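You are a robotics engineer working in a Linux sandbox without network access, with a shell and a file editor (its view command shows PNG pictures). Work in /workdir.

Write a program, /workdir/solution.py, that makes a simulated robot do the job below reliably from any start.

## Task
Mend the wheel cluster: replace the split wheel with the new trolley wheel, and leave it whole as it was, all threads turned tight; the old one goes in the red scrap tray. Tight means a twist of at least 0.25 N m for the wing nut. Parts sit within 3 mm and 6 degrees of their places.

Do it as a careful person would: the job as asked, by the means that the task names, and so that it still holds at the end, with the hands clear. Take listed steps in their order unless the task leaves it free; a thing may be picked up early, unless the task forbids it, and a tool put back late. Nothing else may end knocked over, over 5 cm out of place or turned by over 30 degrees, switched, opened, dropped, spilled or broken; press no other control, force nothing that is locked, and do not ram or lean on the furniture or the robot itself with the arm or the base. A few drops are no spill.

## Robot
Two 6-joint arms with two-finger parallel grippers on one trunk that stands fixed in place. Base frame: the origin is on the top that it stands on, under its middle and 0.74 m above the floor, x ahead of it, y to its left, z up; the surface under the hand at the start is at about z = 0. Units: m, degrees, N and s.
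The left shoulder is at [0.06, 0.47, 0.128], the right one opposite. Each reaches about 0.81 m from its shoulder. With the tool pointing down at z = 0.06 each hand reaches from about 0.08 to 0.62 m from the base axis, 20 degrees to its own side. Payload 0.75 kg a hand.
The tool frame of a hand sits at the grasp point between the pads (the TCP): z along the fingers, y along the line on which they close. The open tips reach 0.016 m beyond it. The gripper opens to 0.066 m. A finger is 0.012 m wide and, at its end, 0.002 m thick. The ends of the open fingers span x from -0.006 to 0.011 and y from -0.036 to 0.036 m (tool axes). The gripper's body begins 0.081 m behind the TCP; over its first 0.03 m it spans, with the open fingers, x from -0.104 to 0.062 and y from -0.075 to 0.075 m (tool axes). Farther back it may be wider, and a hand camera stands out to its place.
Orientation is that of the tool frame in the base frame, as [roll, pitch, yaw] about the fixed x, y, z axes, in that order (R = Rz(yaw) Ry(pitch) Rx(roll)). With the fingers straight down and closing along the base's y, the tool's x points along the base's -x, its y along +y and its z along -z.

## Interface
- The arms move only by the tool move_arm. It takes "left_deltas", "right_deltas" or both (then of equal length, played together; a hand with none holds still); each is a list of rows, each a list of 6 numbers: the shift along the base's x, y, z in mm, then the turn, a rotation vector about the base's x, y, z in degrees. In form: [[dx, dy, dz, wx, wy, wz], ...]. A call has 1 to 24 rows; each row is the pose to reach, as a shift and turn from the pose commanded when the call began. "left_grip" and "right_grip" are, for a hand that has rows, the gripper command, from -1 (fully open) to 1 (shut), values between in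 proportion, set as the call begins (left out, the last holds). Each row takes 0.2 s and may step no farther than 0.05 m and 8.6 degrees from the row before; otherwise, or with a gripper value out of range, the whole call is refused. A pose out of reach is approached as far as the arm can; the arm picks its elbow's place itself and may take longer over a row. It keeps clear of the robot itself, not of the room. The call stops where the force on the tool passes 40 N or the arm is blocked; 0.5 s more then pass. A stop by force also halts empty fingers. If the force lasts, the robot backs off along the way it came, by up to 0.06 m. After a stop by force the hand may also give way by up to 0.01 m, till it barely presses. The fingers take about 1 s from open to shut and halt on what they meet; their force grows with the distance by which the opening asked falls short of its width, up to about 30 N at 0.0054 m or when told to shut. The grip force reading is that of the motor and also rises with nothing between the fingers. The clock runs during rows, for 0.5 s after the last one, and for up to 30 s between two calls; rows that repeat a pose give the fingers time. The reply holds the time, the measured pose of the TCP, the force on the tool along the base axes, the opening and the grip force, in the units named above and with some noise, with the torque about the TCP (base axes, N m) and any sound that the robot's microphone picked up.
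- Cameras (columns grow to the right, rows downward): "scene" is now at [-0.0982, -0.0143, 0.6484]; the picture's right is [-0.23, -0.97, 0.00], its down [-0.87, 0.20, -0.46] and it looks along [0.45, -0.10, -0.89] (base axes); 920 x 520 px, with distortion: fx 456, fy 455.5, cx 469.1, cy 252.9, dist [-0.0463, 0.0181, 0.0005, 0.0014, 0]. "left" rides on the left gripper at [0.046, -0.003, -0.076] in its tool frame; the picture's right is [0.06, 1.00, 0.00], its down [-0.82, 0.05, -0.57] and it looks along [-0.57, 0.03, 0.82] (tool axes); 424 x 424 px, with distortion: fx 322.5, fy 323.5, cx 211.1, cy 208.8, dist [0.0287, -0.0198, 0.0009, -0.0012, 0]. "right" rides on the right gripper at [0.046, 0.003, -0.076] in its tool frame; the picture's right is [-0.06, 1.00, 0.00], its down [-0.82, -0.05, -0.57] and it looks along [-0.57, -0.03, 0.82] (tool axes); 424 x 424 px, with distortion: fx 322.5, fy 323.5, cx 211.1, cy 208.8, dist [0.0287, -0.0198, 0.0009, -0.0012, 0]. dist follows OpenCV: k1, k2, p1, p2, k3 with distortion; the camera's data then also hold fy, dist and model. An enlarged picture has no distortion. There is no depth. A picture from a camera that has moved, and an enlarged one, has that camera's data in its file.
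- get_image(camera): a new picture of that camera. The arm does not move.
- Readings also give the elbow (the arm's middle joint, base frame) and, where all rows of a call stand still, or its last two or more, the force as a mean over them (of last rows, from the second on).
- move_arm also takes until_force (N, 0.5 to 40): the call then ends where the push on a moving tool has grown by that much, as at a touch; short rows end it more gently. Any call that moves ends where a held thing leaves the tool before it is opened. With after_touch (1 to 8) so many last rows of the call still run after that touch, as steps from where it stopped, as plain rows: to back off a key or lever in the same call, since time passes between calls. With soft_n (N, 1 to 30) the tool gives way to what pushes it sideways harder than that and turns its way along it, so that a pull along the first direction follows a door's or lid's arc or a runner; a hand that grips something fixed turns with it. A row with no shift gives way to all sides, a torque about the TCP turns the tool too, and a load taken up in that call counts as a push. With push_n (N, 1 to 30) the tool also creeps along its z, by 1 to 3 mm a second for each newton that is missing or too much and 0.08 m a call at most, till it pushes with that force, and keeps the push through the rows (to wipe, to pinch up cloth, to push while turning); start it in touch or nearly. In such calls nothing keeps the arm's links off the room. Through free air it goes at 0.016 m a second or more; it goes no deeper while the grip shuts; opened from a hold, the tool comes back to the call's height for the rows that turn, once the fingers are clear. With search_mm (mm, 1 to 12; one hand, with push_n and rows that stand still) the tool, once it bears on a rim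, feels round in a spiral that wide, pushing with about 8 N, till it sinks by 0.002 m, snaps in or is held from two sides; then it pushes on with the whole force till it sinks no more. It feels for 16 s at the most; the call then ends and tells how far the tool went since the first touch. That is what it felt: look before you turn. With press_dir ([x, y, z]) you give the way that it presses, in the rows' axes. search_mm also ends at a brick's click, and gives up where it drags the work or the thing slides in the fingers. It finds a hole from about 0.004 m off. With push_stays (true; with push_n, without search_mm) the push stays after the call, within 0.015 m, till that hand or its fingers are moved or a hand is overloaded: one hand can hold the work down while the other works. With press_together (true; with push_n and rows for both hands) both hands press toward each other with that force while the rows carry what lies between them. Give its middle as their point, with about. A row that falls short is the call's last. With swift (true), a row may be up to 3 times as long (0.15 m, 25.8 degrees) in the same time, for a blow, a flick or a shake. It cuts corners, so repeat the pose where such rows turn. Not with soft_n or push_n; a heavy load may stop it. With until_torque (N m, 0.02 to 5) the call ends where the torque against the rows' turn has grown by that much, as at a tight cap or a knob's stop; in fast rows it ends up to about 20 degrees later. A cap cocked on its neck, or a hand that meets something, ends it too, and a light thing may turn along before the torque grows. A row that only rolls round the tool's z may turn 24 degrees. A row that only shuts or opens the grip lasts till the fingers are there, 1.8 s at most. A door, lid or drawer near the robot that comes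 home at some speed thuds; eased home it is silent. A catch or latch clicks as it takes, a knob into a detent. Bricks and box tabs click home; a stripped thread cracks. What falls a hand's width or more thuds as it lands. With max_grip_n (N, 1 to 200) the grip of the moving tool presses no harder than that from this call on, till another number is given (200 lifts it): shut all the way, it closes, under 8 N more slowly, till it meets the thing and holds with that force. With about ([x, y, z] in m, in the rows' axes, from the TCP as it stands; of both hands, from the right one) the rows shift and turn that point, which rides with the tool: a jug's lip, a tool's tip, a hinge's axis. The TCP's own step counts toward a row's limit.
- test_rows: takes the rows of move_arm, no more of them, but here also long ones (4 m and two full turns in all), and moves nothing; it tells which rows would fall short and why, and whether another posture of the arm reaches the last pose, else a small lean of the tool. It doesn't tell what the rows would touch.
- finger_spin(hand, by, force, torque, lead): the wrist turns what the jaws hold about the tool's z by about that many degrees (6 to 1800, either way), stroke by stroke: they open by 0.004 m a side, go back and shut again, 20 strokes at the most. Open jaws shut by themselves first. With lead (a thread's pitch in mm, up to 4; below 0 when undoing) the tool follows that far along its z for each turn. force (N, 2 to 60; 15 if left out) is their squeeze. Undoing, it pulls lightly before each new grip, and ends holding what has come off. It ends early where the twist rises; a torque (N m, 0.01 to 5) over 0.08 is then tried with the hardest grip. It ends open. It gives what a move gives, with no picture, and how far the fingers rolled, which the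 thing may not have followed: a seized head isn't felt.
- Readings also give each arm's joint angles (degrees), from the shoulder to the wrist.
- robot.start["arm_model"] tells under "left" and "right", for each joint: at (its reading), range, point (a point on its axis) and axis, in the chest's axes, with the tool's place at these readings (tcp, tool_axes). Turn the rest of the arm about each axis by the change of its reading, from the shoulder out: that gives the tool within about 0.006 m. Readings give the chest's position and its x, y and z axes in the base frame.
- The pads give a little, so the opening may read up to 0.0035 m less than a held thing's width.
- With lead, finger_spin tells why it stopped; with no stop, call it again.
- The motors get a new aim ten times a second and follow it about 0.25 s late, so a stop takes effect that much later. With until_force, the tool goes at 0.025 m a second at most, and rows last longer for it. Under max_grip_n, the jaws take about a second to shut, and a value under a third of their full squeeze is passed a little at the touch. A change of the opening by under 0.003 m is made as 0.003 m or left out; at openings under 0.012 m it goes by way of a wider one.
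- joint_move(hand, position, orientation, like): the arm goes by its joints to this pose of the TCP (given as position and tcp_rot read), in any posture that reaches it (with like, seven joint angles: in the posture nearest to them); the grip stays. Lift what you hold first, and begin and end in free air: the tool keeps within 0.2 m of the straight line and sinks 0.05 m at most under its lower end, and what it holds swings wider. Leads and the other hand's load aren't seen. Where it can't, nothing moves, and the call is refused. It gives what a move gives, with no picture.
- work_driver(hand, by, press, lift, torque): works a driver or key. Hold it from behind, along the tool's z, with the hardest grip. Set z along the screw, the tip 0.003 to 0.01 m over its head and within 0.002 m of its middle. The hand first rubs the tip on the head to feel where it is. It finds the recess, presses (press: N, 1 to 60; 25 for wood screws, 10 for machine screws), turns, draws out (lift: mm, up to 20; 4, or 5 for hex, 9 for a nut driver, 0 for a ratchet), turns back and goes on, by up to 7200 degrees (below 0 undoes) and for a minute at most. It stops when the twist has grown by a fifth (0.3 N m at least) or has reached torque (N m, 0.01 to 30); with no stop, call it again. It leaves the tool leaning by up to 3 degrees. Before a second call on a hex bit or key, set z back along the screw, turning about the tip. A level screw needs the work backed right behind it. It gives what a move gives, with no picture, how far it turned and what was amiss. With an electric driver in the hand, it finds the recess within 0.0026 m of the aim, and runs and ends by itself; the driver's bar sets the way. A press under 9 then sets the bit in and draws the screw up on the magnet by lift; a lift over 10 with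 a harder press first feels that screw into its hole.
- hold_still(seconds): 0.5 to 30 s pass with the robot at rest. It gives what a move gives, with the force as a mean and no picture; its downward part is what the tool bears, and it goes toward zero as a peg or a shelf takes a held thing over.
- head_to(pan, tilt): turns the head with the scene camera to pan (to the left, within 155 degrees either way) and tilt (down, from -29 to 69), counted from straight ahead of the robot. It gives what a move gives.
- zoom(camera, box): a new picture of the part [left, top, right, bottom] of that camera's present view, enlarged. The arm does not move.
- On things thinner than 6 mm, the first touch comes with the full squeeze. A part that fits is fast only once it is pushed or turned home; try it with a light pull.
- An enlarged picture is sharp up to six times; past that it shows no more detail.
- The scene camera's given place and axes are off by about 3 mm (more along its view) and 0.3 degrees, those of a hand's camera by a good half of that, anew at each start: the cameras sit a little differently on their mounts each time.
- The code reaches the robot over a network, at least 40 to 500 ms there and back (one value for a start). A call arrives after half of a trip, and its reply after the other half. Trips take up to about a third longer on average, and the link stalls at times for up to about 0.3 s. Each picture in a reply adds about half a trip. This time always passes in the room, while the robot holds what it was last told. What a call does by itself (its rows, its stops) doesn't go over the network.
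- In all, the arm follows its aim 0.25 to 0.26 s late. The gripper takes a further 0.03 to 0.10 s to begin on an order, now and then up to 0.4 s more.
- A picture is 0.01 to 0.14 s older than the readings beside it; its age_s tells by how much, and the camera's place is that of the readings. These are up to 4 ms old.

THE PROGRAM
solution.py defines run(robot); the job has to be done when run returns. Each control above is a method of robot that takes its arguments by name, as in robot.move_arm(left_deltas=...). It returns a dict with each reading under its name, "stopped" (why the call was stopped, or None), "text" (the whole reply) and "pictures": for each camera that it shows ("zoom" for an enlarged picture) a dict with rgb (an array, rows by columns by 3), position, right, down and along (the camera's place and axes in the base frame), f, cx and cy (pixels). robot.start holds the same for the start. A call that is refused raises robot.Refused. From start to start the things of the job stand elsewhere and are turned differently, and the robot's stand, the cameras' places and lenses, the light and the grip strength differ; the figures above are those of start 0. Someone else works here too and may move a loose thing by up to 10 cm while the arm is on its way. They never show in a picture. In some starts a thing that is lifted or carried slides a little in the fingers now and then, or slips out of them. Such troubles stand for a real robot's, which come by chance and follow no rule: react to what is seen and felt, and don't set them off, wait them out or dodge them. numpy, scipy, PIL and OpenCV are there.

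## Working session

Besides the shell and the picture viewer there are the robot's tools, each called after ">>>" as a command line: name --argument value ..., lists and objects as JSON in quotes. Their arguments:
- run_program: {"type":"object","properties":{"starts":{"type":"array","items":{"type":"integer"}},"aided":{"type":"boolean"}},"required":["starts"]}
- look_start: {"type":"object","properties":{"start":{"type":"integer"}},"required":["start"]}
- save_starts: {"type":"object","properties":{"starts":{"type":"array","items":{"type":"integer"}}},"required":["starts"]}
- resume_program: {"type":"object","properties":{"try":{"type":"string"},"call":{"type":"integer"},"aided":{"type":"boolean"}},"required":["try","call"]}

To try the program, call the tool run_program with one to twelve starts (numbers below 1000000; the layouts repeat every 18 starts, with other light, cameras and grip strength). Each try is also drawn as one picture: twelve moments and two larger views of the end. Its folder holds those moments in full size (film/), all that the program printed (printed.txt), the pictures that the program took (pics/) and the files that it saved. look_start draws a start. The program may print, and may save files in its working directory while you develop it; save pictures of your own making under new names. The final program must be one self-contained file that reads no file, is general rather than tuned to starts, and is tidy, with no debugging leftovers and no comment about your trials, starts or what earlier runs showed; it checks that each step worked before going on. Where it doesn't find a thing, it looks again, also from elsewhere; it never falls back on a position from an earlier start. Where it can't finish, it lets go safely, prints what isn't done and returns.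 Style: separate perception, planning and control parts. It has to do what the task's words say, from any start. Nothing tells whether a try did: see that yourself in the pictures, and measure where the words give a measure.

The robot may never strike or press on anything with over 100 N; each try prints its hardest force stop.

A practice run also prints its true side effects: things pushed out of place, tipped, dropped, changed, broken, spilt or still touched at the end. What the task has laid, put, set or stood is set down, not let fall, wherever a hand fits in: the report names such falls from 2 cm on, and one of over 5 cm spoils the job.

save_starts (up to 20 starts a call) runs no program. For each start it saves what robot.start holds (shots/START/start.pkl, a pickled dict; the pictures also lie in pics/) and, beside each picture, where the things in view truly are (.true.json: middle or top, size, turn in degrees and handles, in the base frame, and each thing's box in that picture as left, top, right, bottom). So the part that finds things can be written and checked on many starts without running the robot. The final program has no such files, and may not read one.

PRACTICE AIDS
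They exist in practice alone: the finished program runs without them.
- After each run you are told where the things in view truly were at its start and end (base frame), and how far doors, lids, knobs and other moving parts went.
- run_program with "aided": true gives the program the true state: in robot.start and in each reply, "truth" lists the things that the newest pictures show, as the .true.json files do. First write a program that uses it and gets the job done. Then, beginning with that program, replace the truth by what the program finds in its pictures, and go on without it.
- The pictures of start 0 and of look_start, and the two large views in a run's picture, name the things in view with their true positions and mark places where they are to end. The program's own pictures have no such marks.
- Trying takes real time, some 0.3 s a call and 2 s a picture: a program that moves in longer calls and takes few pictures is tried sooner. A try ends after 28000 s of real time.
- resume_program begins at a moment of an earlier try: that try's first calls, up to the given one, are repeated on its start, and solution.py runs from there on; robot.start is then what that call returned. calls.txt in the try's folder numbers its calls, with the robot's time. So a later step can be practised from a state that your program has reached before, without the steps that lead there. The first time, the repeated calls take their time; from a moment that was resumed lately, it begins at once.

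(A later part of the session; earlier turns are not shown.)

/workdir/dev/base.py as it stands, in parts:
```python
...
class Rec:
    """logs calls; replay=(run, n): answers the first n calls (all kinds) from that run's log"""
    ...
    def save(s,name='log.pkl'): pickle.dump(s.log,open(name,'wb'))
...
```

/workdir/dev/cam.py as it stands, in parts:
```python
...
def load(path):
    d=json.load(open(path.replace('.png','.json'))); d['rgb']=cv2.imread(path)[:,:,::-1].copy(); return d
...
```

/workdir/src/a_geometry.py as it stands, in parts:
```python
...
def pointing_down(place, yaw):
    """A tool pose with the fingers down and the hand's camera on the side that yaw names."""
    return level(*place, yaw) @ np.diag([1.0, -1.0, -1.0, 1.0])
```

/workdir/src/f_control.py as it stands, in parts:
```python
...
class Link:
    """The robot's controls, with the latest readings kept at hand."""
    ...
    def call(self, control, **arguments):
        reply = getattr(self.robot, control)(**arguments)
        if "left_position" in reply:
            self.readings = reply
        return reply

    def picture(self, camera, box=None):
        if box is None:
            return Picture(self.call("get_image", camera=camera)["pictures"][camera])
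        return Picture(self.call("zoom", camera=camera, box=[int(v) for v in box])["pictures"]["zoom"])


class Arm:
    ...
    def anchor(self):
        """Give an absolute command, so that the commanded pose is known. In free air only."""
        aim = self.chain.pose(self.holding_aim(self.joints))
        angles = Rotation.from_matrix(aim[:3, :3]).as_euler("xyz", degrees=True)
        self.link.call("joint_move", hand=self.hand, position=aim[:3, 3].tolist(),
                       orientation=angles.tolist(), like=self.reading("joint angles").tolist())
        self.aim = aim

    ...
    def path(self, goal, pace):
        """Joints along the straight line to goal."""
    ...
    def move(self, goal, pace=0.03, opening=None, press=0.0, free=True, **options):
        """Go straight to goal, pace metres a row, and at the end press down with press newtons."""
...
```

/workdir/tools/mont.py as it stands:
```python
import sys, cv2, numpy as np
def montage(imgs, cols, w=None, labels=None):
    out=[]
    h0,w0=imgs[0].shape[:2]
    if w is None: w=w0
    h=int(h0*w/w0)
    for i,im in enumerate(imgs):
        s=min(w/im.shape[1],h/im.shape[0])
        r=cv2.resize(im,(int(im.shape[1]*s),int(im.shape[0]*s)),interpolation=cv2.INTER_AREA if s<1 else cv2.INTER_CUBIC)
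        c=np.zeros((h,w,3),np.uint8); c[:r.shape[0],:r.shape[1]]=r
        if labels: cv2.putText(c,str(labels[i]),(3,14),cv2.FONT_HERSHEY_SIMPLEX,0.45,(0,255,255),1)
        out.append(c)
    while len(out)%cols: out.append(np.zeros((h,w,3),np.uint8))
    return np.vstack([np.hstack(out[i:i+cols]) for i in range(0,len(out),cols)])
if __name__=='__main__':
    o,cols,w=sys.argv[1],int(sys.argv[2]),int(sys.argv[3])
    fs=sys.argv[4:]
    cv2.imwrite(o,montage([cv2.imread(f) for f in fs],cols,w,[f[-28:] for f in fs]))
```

View /workdir/start0/pics/000_scene.png

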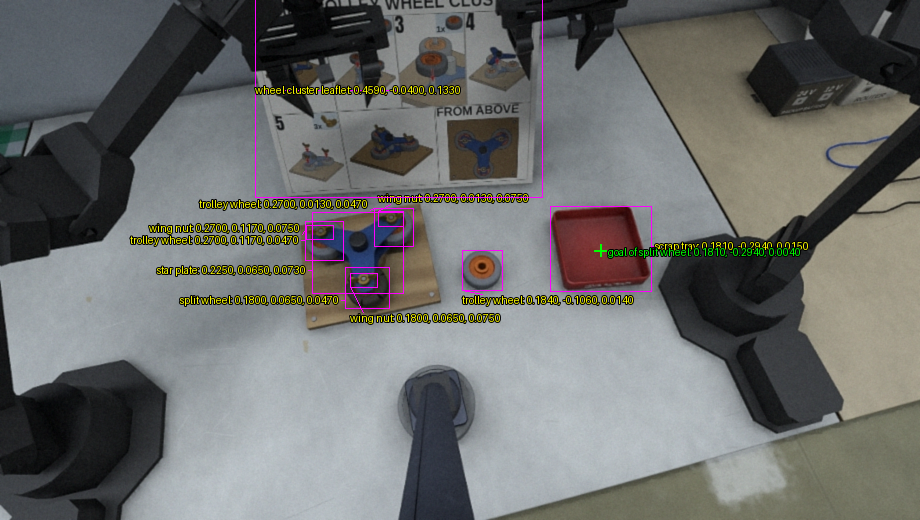

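```bash
cd /workdir; cat > solution.py <<'EOF'
import sys; sys.path.insert(0,'/workdir/dev')
from exp import *
def run(robot):
    rb=Rec(robot); link=Link(rb); L,R=Arm(link,'left'),Arm(link,'right')
    try:
        for a,s in ((L,1),(R,-1)):
            a.anchor(); t=a.tool; a.move(pointing_down([.27,t[1,3],.28],180),pace=.04); a.move(pointing_down([.27,s*.46,.29],180),pace=.04)
        link.call('head_to',pan=0,tilt=62); link.picture('scene')
    finally: rb.save()
EOF
python3 tools/mont.py view/rest.png 3 640 runs/011_start1{08,09,10,11,12,13,14,15,16,17,18,19}/pics/010_scene.png; cat runs/008_start6/solution.py
```

```text
import sys; sys.path.insert(0,'/workdir/dev')
from exp import *
def undo(L,C,i,sh,park):
    p=(C@stud_frame(i))[:3,3]
    L.move(raised(L.tool,.13-L.tool[2,3]))
    L.settle(pointing_down(p+[0,0,.12],0),opening=.05,within=.002); see(L,C,sh)
    L.settle(pointing_down(p+[0,0,.085],0),pace=.008); show(L,'down')
    end=L.joints[5]+180
    for k in range(14):
        if k: L.roll(L.joints[5]-180,wait=3,opening=.05)
        L.grip(0); L.roll(end+1,.000625 if k<13 else 0)
    show(L,'undone'); print(tr(L.link.readings,'wing nut'))
    t=L.tool
    L.move(raised(t,.006),pace=.003,free=False); show(L,'pull'); L.move(raised(t,.03),pace=.006); L.look()
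    L.move(pointing_down([*park,t[2,3]+.03],180)); L.settle(pointing_down([*park,.03],180)); L.look()
    L.move(pointing_down([*park,.0195],180),pace=.003,free=False); show(L,'set'); L.grip(.055); L.move(pointing_down([*park,.06],180)); L.look()
    print(tr(L.link.readings,'wing nut'))
def run(robot):
    rb=Rec(robot); link=Link(rb); L,R=Arm(link,'left'),Arm(link,'right')
    try:
        L.anchor(); R.anchor(); R.move(pointing_down([.2,-.33,.25],180))
        C=level(.24,.065); sh=full_shape(); calib(L,C,sh,(180,90,0))
        for i in range(3):
            undo(L,C,i,full_shape(range(i,3)),[.14+.05*i,.215])
        sh=full_shape(())
        L.move(raised(L.tool,.08)); L.settle(pointing_down([.24,.065,.14],180),opening=.05,within=.002); see(L,C,sh)
        L.settle(pointing_down([.24,.065,.085],180),pace=.008); L.grip(0); show(L,'knob'); L.look()
        t=L.tool; L.move(raised(t,.02),pace=.004); show(L,'lift'); L.look(); L.move(raised(t,.04)); L.look()
        L.move(pointing_down([.33,.27,.125],180)); L.settle(pointing_down([.33,.27,.035],180)); L.move(pointing_down([.33,.27,.022],180),pace=.003,free=False); L.grip(.05); L.move(pointing_down([.33,.27,.08],180)); L.look()
        L.move(pointing_down([.33,.27,.15],180)); L.look(); print(tr(link.readings,'star plate'))
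        link.picture('scene'); link.picture('scene',[330,200,490,330])
        sh=full_shape((),False)
        for y in (180,90,0):
            L.settle(pointing_down(C[:3,3]+level(yaw=y)[:3,0]*.04+[0,0,.13],y),within=.003,opening=.066); see(L,C,sh)
        L.settle(pointing_down([.18,.065,.11],0),within=.002); see(L,C,sh)
        L.settle(pointing_down([.18,.065,.08],0),pace=.008); see(L,C,sh)
        L.settle(pointing_down([.18,.065,.055],0),pace=.005); see(L,C,sh); show(L,'wheel'); L.grip(0); show(L,'wheel'); L.look()
        t=L.tool; L.move(raised(t,.05),pace=.005); show(L,'lift'); L.look()
        L.move(pointing_down([.09,.1,.105],0)); L.settle(pointing_down([.09,.1,.03],0));  L.move(pointing_down([.09,.1,.021],0),pace=.003,free=False); L.grip(.066); L.move(pointing_down([.09,.1,.11],0),pace=.01); L.look()
        sh=full_shape((),False,(1,2))
        for y in (0,90,180):
            L.settle(pointing_down(np.array([.18,.065,.11])+level(yaw=y)[:3,0]*.03,y),within=.003); see(L,C,sh)
        link.picture('left',[100,100,324,324])
    finally: rb.save()
```

>>> run_program --starts '[120,121,122,123,124,125]'

```text
start 120: the program ran to its end; ended at 13 s after 8 calls; force stops 0; side effects: none; picture: runs/012_start120/film.png
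truly, at the start (base frame, m): trolley wheel middle [0.27, 0.013, 0.047], turned -90.0 degrees; trolley wheel middle [0.27, 0.117, 0.047], turned -90.0 degrees; trolley wheel middle [0.29, -0.137, 0.014], turned 135.0 degrees; star plate middle [0.225, 0.065, 0.073], turned -90.0 degrees; wing nut middle [0.27, 0.013, 0.075], turned -90.0 degrees; wing nut middle [0.27, 0.117, 0.075], turned -90.0 degrees; wing nut middle [0.18, 0.065, 0.075], turned -90.0 degrees; split wheel middle [0.18, 0.065, 0.047], turned -90.0 degrees; red scrap tray top [0.222, -0.267, 0.004], turned -91.0 degrees; wheel cluster leaflet middle [0.526, 0.094, 0.133], turned -101.0 degrees; scrap tray middle [0.222, -0.267, 0.015], turned -91.0 degrees
truly, at the end (base frame, m): trolley wheel middle [0.27, 0.013, 0.047], turned -90.0 degrees; trolley wheel middle [0.27, 0.117, 0.047], turned -90.0 degrees; trolley wheel middle [0.29, -0.137, 0.014], turned 135.0 degrees; star plate middle [0.225, 0.065, 0.073], turned -90.0 degrees; wing nut middle [0.27, 0.013, 0.075], turned -90.0 degrees; wing nut middle [0.27, 0.117, 0.075], turned -90.0 degrees; wing nut middle [0.18, 0.065, 0.075], turned -90.0 degrees; split wheel middle [0.18, 0.065, 0.047], turned -90.0 degrees; red scrap tray top [0.222, -0.267, 0.004], turned -91.0 degrees; scrap tray middle [0.222, -0.267, 0.015], turned -91.0 degrees

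start 121: the program ran to its end; ended at 12 s after 8 calls; force stops 0; side effects: none; picture: runs/012_start121/film.png
truly, at the start (base frame, m): trolley wheel middle [0.27, 0.013, 0.047], turned -90.0 degrees; trolley wheel middle [0.27, 0.117, 0.047], turned -90.0 degrees; trolley wheel middle [0.259, -0.093, 0.014], turned -40.0 degrees; star plate middle [0.225, 0.065, 0.073], turned -90.0 degrees; wing nut middle [0.27, 0.013, 0.075], turned -90.0 degrees; wing nut middle [0.27, 0.117, 0.075], turned -90.0 degrees; wing nut middle [0.18, 0.065, 0.075], turned -90.0 degrees; split wheel middle [0.18, 0.065, 0.047], turned -90.0 degrees; red scrap tray top [0.272, -0.3, 0.004], turned -96.0 degrees; scrap tray middle [0.272, -0.3, 0.015], turned -96.0 degrees; wheel cluster leaflet middle [0.499, 0.005, 0.133], turned -93.0 degrees
truly, at the end (base frame, m): trolley wheel middle [0.27, 0.013, 0.047], turned -90.0 degrees; trolley wheel middle [0.27, 0.117, 0.047], turned -90.0 degrees; trolley wheel middle [0.259, -0.093, 0.014], turned -40.0 degrees; star plate middle [0.225, 0.065, 0.073], turned -90.0 degrees; wing nut middle [0.27, 0.013, 0.075], turned -90.0 degrees; wing nut middle [0.27, 0.117, 0.075], turned -90.0 degrees; wing nut middle [0.18, 0.065, 0.075], turned -90.0 degrees; split wheel middle [0.18, 0.065, 0.047], turned -90.0 degrees; red scrap tray top [0.272, -0.3, 0.004], turned -96.0 degrees; scrap tray middle [0.272, -0.3, 0.015], turned -96.0 degrees

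start 122: the program ran to its end; ended at 12 s after 8 calls; force stops 0; side effects: none; picture: runs/012_start122/film.png
truly, at the start (base frame, m): trolley wheel middle [0.27, 0.013, 0.047], turned -90.0 degrees; trolley wheel middle [0.27, 0.117, 0.047], turned -90.0 degrees; trolley wheel middle [0.236, -0.088, 0.014], turned 131.0 degrees; star plate middle [0.225, 0.065, 0.073], turned -90.0 degrees; wing nut middle [0.27, 0.013, 0.075], turned -90.0 degrees; wing nut middle [0.27, 0.117, 0.075], turned -90.0 degrees; wing nut middle [0.18, 0.065, 0.075], turned -90.0 degrees; split wheel middle [0.18, 0.065, 0.047], turned -90.0 degrees; red scrap tray top [0.084, -0.197, 0.004], turned 47.0 degrees; wheel cluster leaflet middle [0.518, 0.09, 0.133], turned -75.0 degrees; scrap tray middle [0.084, -0.197, 0.015], turned 47.0 degrees
truly, at the end (base frame, m): trolley wheel middle [0.27, 0.013, 0.047], turned -90.0 degrees; trolley wheel middle [0.27, 0.117, 0.047], turned -90.0 degrees; trolley wheel middle [0.236, -0.088, 0.014], turned 131.0 degrees; star plate middle [0.225, 0.065, 0.073], turned -90.0 degrees; wing nut middle [0.27, 0.013, 0.075], turned -90.0 degrees; wing nut middle [0.27, 0.117, 0.075], turned -90.0 degrees; wing nut middle [0.18, 0.065, 0.075], turned -90.0 degrees; split wheel middle [0.18, 0.065, 0.047], turned -90.0 degrees; red scrap tray top [0.084, -0.197, 0.004], turned 47.0 degrees; scrap tray middle [0.084, -0.197, 0.015], turned 47.0 degrees

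start 123: the program ran to its end; ended at 14 s after 8 calls; force stops 0; side effects: none; picture: runs/012_start123/film.png
truly, at the start (base frame, m): trolley wheel middle [0.13, -0.013, 0.047], turned 90.0 degrees; trolley wheel middle [0.13, -0.117, 0.047], turned 90.0 degrees; trolley wheel middle [0.336, 0.055, 0.014], turned -160.0 degrees; star plate middle [0.175, -0.065, 0.073], turned 90.0 degrees; wing nut middle [0.13, -0.013, 0.075], turned 90.0 degrees; wing nut middle [0.13, -0.117, 0.075], turned 90.0 degrees; wing nut middle [0.22, -0.065, 0.075], turned 90.0 degrees; split wheel middle [0.22, -0.065, 0.047], turned 90.0 degrees; red scrap tray top [0.184, 0.208, 0.004], turned 28.0 degrees; scrap tray middle [0.184, 0.208, 0.015], turned 28.0 degrees
truly, at the end (base frame, m): trolley wheel middle [0.13, -0.013, 0.047], turned 90.0 degrees; trolley wheel middle [0.13, -0.117, 0.047], turned 90.0 degrees; trolley wheel middle [0.336, 0.055, 0.014], turned -160.0 degrees; star plate middle [0.175, -0.065, 0.073], turned 90.0 degrees; wing nut middle [0.13, -0.013, 0.075], turned 90.0 degrees; wing nut middle [0.13, -0.117, 0.075], turned 90.0 degrees; wing nut middle [0.22, -0.065, 0.075], turned 90.0 degrees; split wheel middle [0.22, -0.065, 0.047], turned 90.0 degrees; red scrap tray top [0.184, 0.208, 0.004], turned 28.0 degrees; scrap tray middle [0.184, 0.208, 0.015], turned 28.0 degrees

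start 124: the program ran to its end; ended at 16 s after 8 calls; force stops 0; side effects: none; picture: runs/012_start124/film.png
truly, at the start (base frame, m): trolley wheel middle [0.27, 0.013, 0.047], turned -90.0 degrees; trolley wheel middle [0.27, 0.117, 0.047], turned -90.0 degrees; trolley wheel middle [0.112, 0.185, 0.014], turned 148.0 degrees; star plate middle [0.225, 0.065, 0.073], turned -90.0 degrees; wing nut middle [0.27, 0.013, 0.075], turned -90.0 degrees; wing nut middle [0.27, 0.117, 0.075], turned -90.0 degrees; wing nut middle [0.18, 0.065, 0.075], turned -90.0 degrees; split wheel middle [0.18, 0.065, 0.047], turned -90.0 degrees; red scrap tray top [0.129, -0.184, 0.004], turned -98.0 degrees; wheel cluster leaflet middle [0.505, 0.093, 0.133], turned -107.0 degrees; scrap tray middle [0.129, -0.184, 0.015], turned -98.0 degrees
truly, at the end (base frame, m): trolley wheel middle [0.27, 0.013, 0.047], turned -90.0 degrees; trolley wheel middle [0.27, 0.117, 0.047], turned -90.0 degrees; trolley wheel middle [0.112, 0.185, 0.014], turned 148.0 degrees; star plate middle [0.225, 0.065, 0.073], turned -90.0 degrees; wing nut middle [0.27, 0.013, 0.075], turned -90.0 degrees; wing nut middle [0.27, 0.117, 0.075], turned -90.0 degrees; wing nut middle [0.18, 0.065, 0.075], turned -90.0 degrees; split wheel middle [0.18, 0.065, 0.047], turned -90.0 degrees; red scrap tray top [0.129, -0.184, 0.004], turned -98.0 degrees; scrap tray middle [0.129, -0.184, 0.015], turned -98.0 degrees

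start 125: the program ran to its end; ended at 16 s after 8 calls; force stops 0; side effects: none; picture: runs/012_start125/film.png
truly, at the start (base frame, m): trolley wheel middle [0.32, -0.037, 0.047], turned -90.0 degrees; trolley wheel middle [0.32, 0.067, 0.047], turned -90.0 degrees; trolley wheel middle [0.138, -0.11, 0.014], turned 126.0 degrees; star plate middle [0.275, 0.015, 0.073], turned -90.0 degrees; wing nut middle [0.32, -0.037, 0.075], turned -90.0 degrees; wing nut middle [0.32, 0.067, 0.075], turned -90.0 degrees; wing nut middle [0.23, 0.015, 0.075], turned -90.0 degrees; split wheel middle [0.23, 0.015, 0.047], turned -90.0 degrees; red scrap tray top [0.299, -0.332, 0.004], turned -85.0 degrees; scrap tray middle [0.299, -0.332, 0.015], turned -85.0 degrees; wheel cluster leaflet middle [0.574, 0.14, 0.133], turned -92.0 degrees
truly, at the end (base frame, m): trolley wheel middle [0.32, -0.037, 0.047], turned -90.0 degrees; trolley wheel middle [0.32, 0.067, 0.047], turned -90.0 degrees; trolley wheel middle [0.138, -0.11, 0.014], turned 126.0 degrees; star plate middle [0.275, 0.015, 0.073], turned -90.0 degrees; wing nut middle [0.32, -0.037, 0.075], turned -90.0 degrees; wing nut middle [0.32, 0.067, 0.075], turned -90.0 degrees; wing nut middle [0.23, 0.015, 0.075], turned -90.0 degrees; split wheel middle [0.23, 0.015, 0.047], turned -90.0 degrees; red scrap tray top [0.299, -0.332, 0.004], turned -85.0 degrees; scrap tray middle [0.299, -0.332, 0.015], turned -85.0 degrees; small parcel middle [0.305, 0.78, 0.027], turned -93.0 degrees; small parcel middle [0.155, 0.78, 0.016], turned 88.0 degrees
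```

View /workdir/view/rest.png

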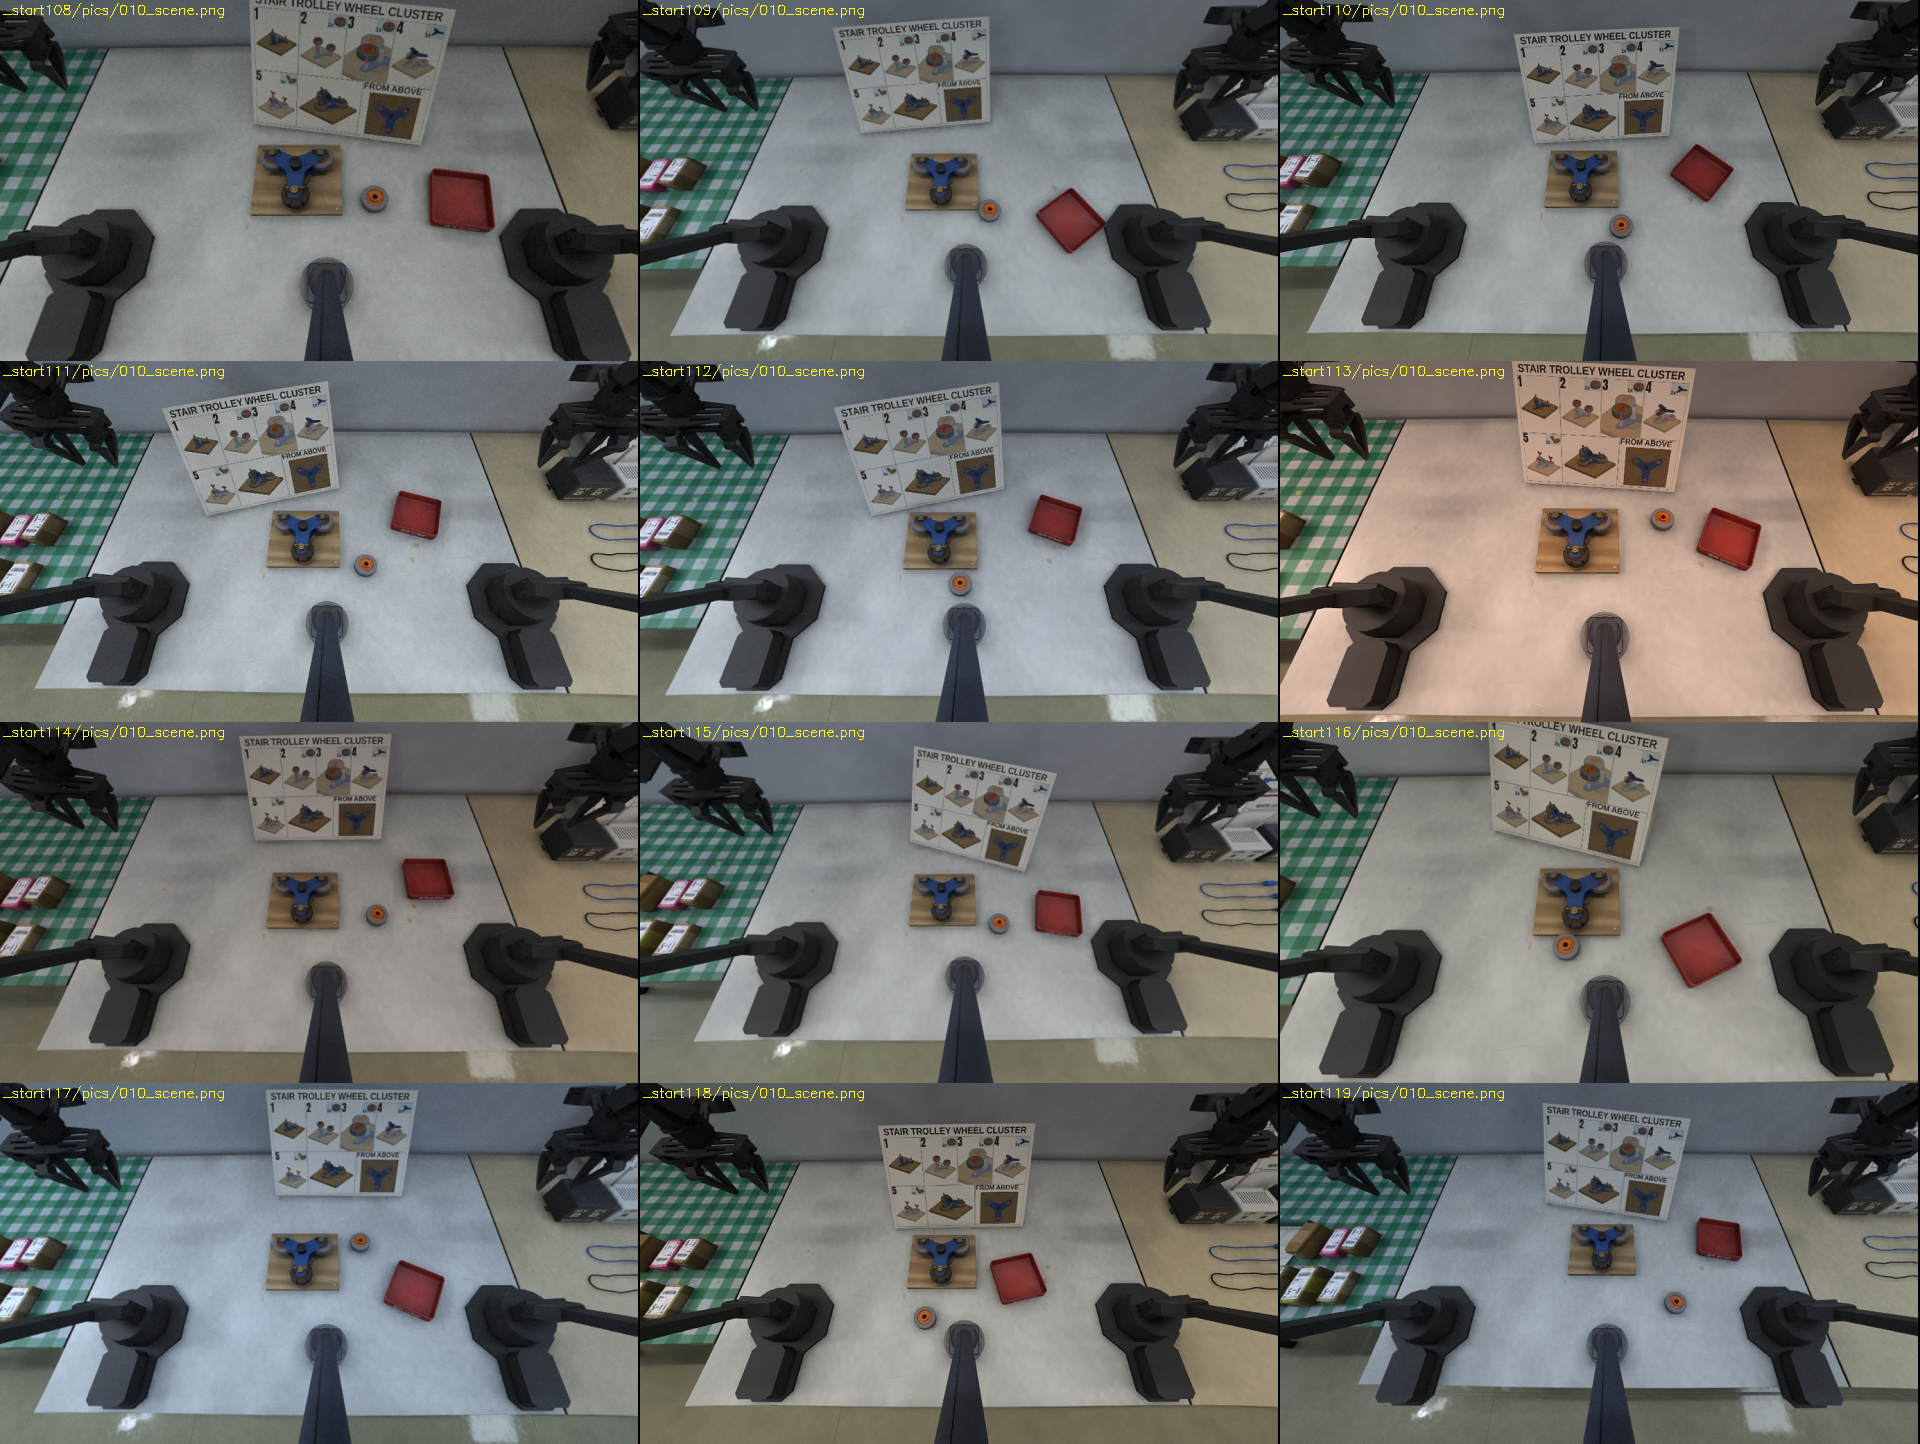

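```bash
cd /workdir; python3 tools/mont.py view/rest2.png 3 640 runs/012_start1{20,21,22,23,24,25}/pics/010_scene.png; python3 - <<'EOF'
import pickle,numpy as np
log=pickle.load(open('/workdir/runs/012_start123/log.pkl','rb'))
p=log[-1][2]['pictures']['scene']; print({k:v for k,v in p.items() if k!='rgb'})
print(log[-2][2]['text'])
print(log[0][2]['arm_model']['left'])
EOF
cat runs/012_start123/pics/010_scene.json; ls runs/008_start6/pics | wc -l
```

```text
{'position': array([-0.0956, -0.    ,  0.6494]), 'right': array([ 5.e-04, -1.e+00,  0.e+00]), 'down': array([-8.822e-01, -4.000e-04, -4.710e-01]), 'along': array([ 4.710e-01,  2.000e-04, -8.822e-01]), 'f': 336.2, 'cx': 469.1, 'cy': 252.9, 'fy': 335.8, 'dist': array([-0.0463,  0.0181,  0.0005,  0.0014,  0.    ]), 'model': 'radial', 'age_s': 0.028}
time: 13.2
left_position: [0.2687, 0.4593, 0.2909]
left_tcp_rot: [-179.9, 0.3, 180.0]
left_contact_force: [-1.8, 0.0, -0.4]
left_moment: [-0.02, 0.1, -0.02]
left_opening: 0.066
left_gripper_force: 0.1
left_joint angles: [2.8, -27.2, 0.0, 104.0, 0.1, 102.9, 2.8]
left_elbow: [-0.0242, 0.4741, 0.4222]
right_position: [0.2695, -0.4593, 0.2897]
right_tcp_rot: [-180.0, 0.2, -179.9]
right_contact_force: [-1.3, 0.1, -1.2]
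right_moment: [0.0, 0.07, -0.07]
right_opening: 0.066
right_gripper_force: 0.2
right_joint angles: [2.9, -27.0, 0.0, 104.1, 0.0, 102.8, 2.7]
right_elbow: [-0.0229, -0.4739, 0.4219]
chest position: [-0.0001, 0.0, 0.1279]
chest axes: [[1.0, 0.0, 0.0], [0.0, 1.0, 0.0], [0.0, 0.0, 1.0]]
head pan, tilt: [0.0, 61.9]
{'at': [51.58, 15.98, 0.0, 65.95, -0.05, 98.82, 51.48], 'range': [[-175.0, 175.0], [-104.0, 70.0], [0.0, 0.0], [2.0, 178.0], [-175.0, 175.0], [-105.0, 126.0], [-175.0, 175.0]], 'point': [[0.06, 0.47, -0.048], [0.06, 0.47, 0.0], [0.06, 0.47, 0.0], [0.1469, 0.3605, 0.2721], [0.27, 0.2053, 0.3001], [0.3315, 0.1278, 0.3142], [0.3307, 0.1289, 0.2094]], 'axis': [[0.0, 0.0, -1.0], [0.7834, 0.6215, 0.0], [0.0, 0.0, 0.0], [0.7834, 0.6215, 0.0], [-0.6153, 0.7757, -0.1404], [0.7833, 0.6216, 0.0009], [0.0074, -0.0108, 0.9999]], 'slides': [False, False, False, False, False, False, False], 'tcp': [0.3301, 0.1299, 0.1144], 'tool_axes': [[-1.0, 0.0006, 0.0066], [0.0007, 0.9999, 0.0108], [-0.0066, 0.0108, -0.9999]]}
{"position": [-0.0956, -0.0, 0.6494], "right": [0.0005, -1.0, 0.0], "down": [-0.8822, -0.0004, -0.471], "along": [0.471, 0.0002, -0.8822], "f": 336.2, "cx": 469.1, "cy": 252.9, "fy": 335.8, "dist": [-0.0463, 0.0181, 0.0005, 0.0014, 0], "model": "radial", "age_s": 0.028}78
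```

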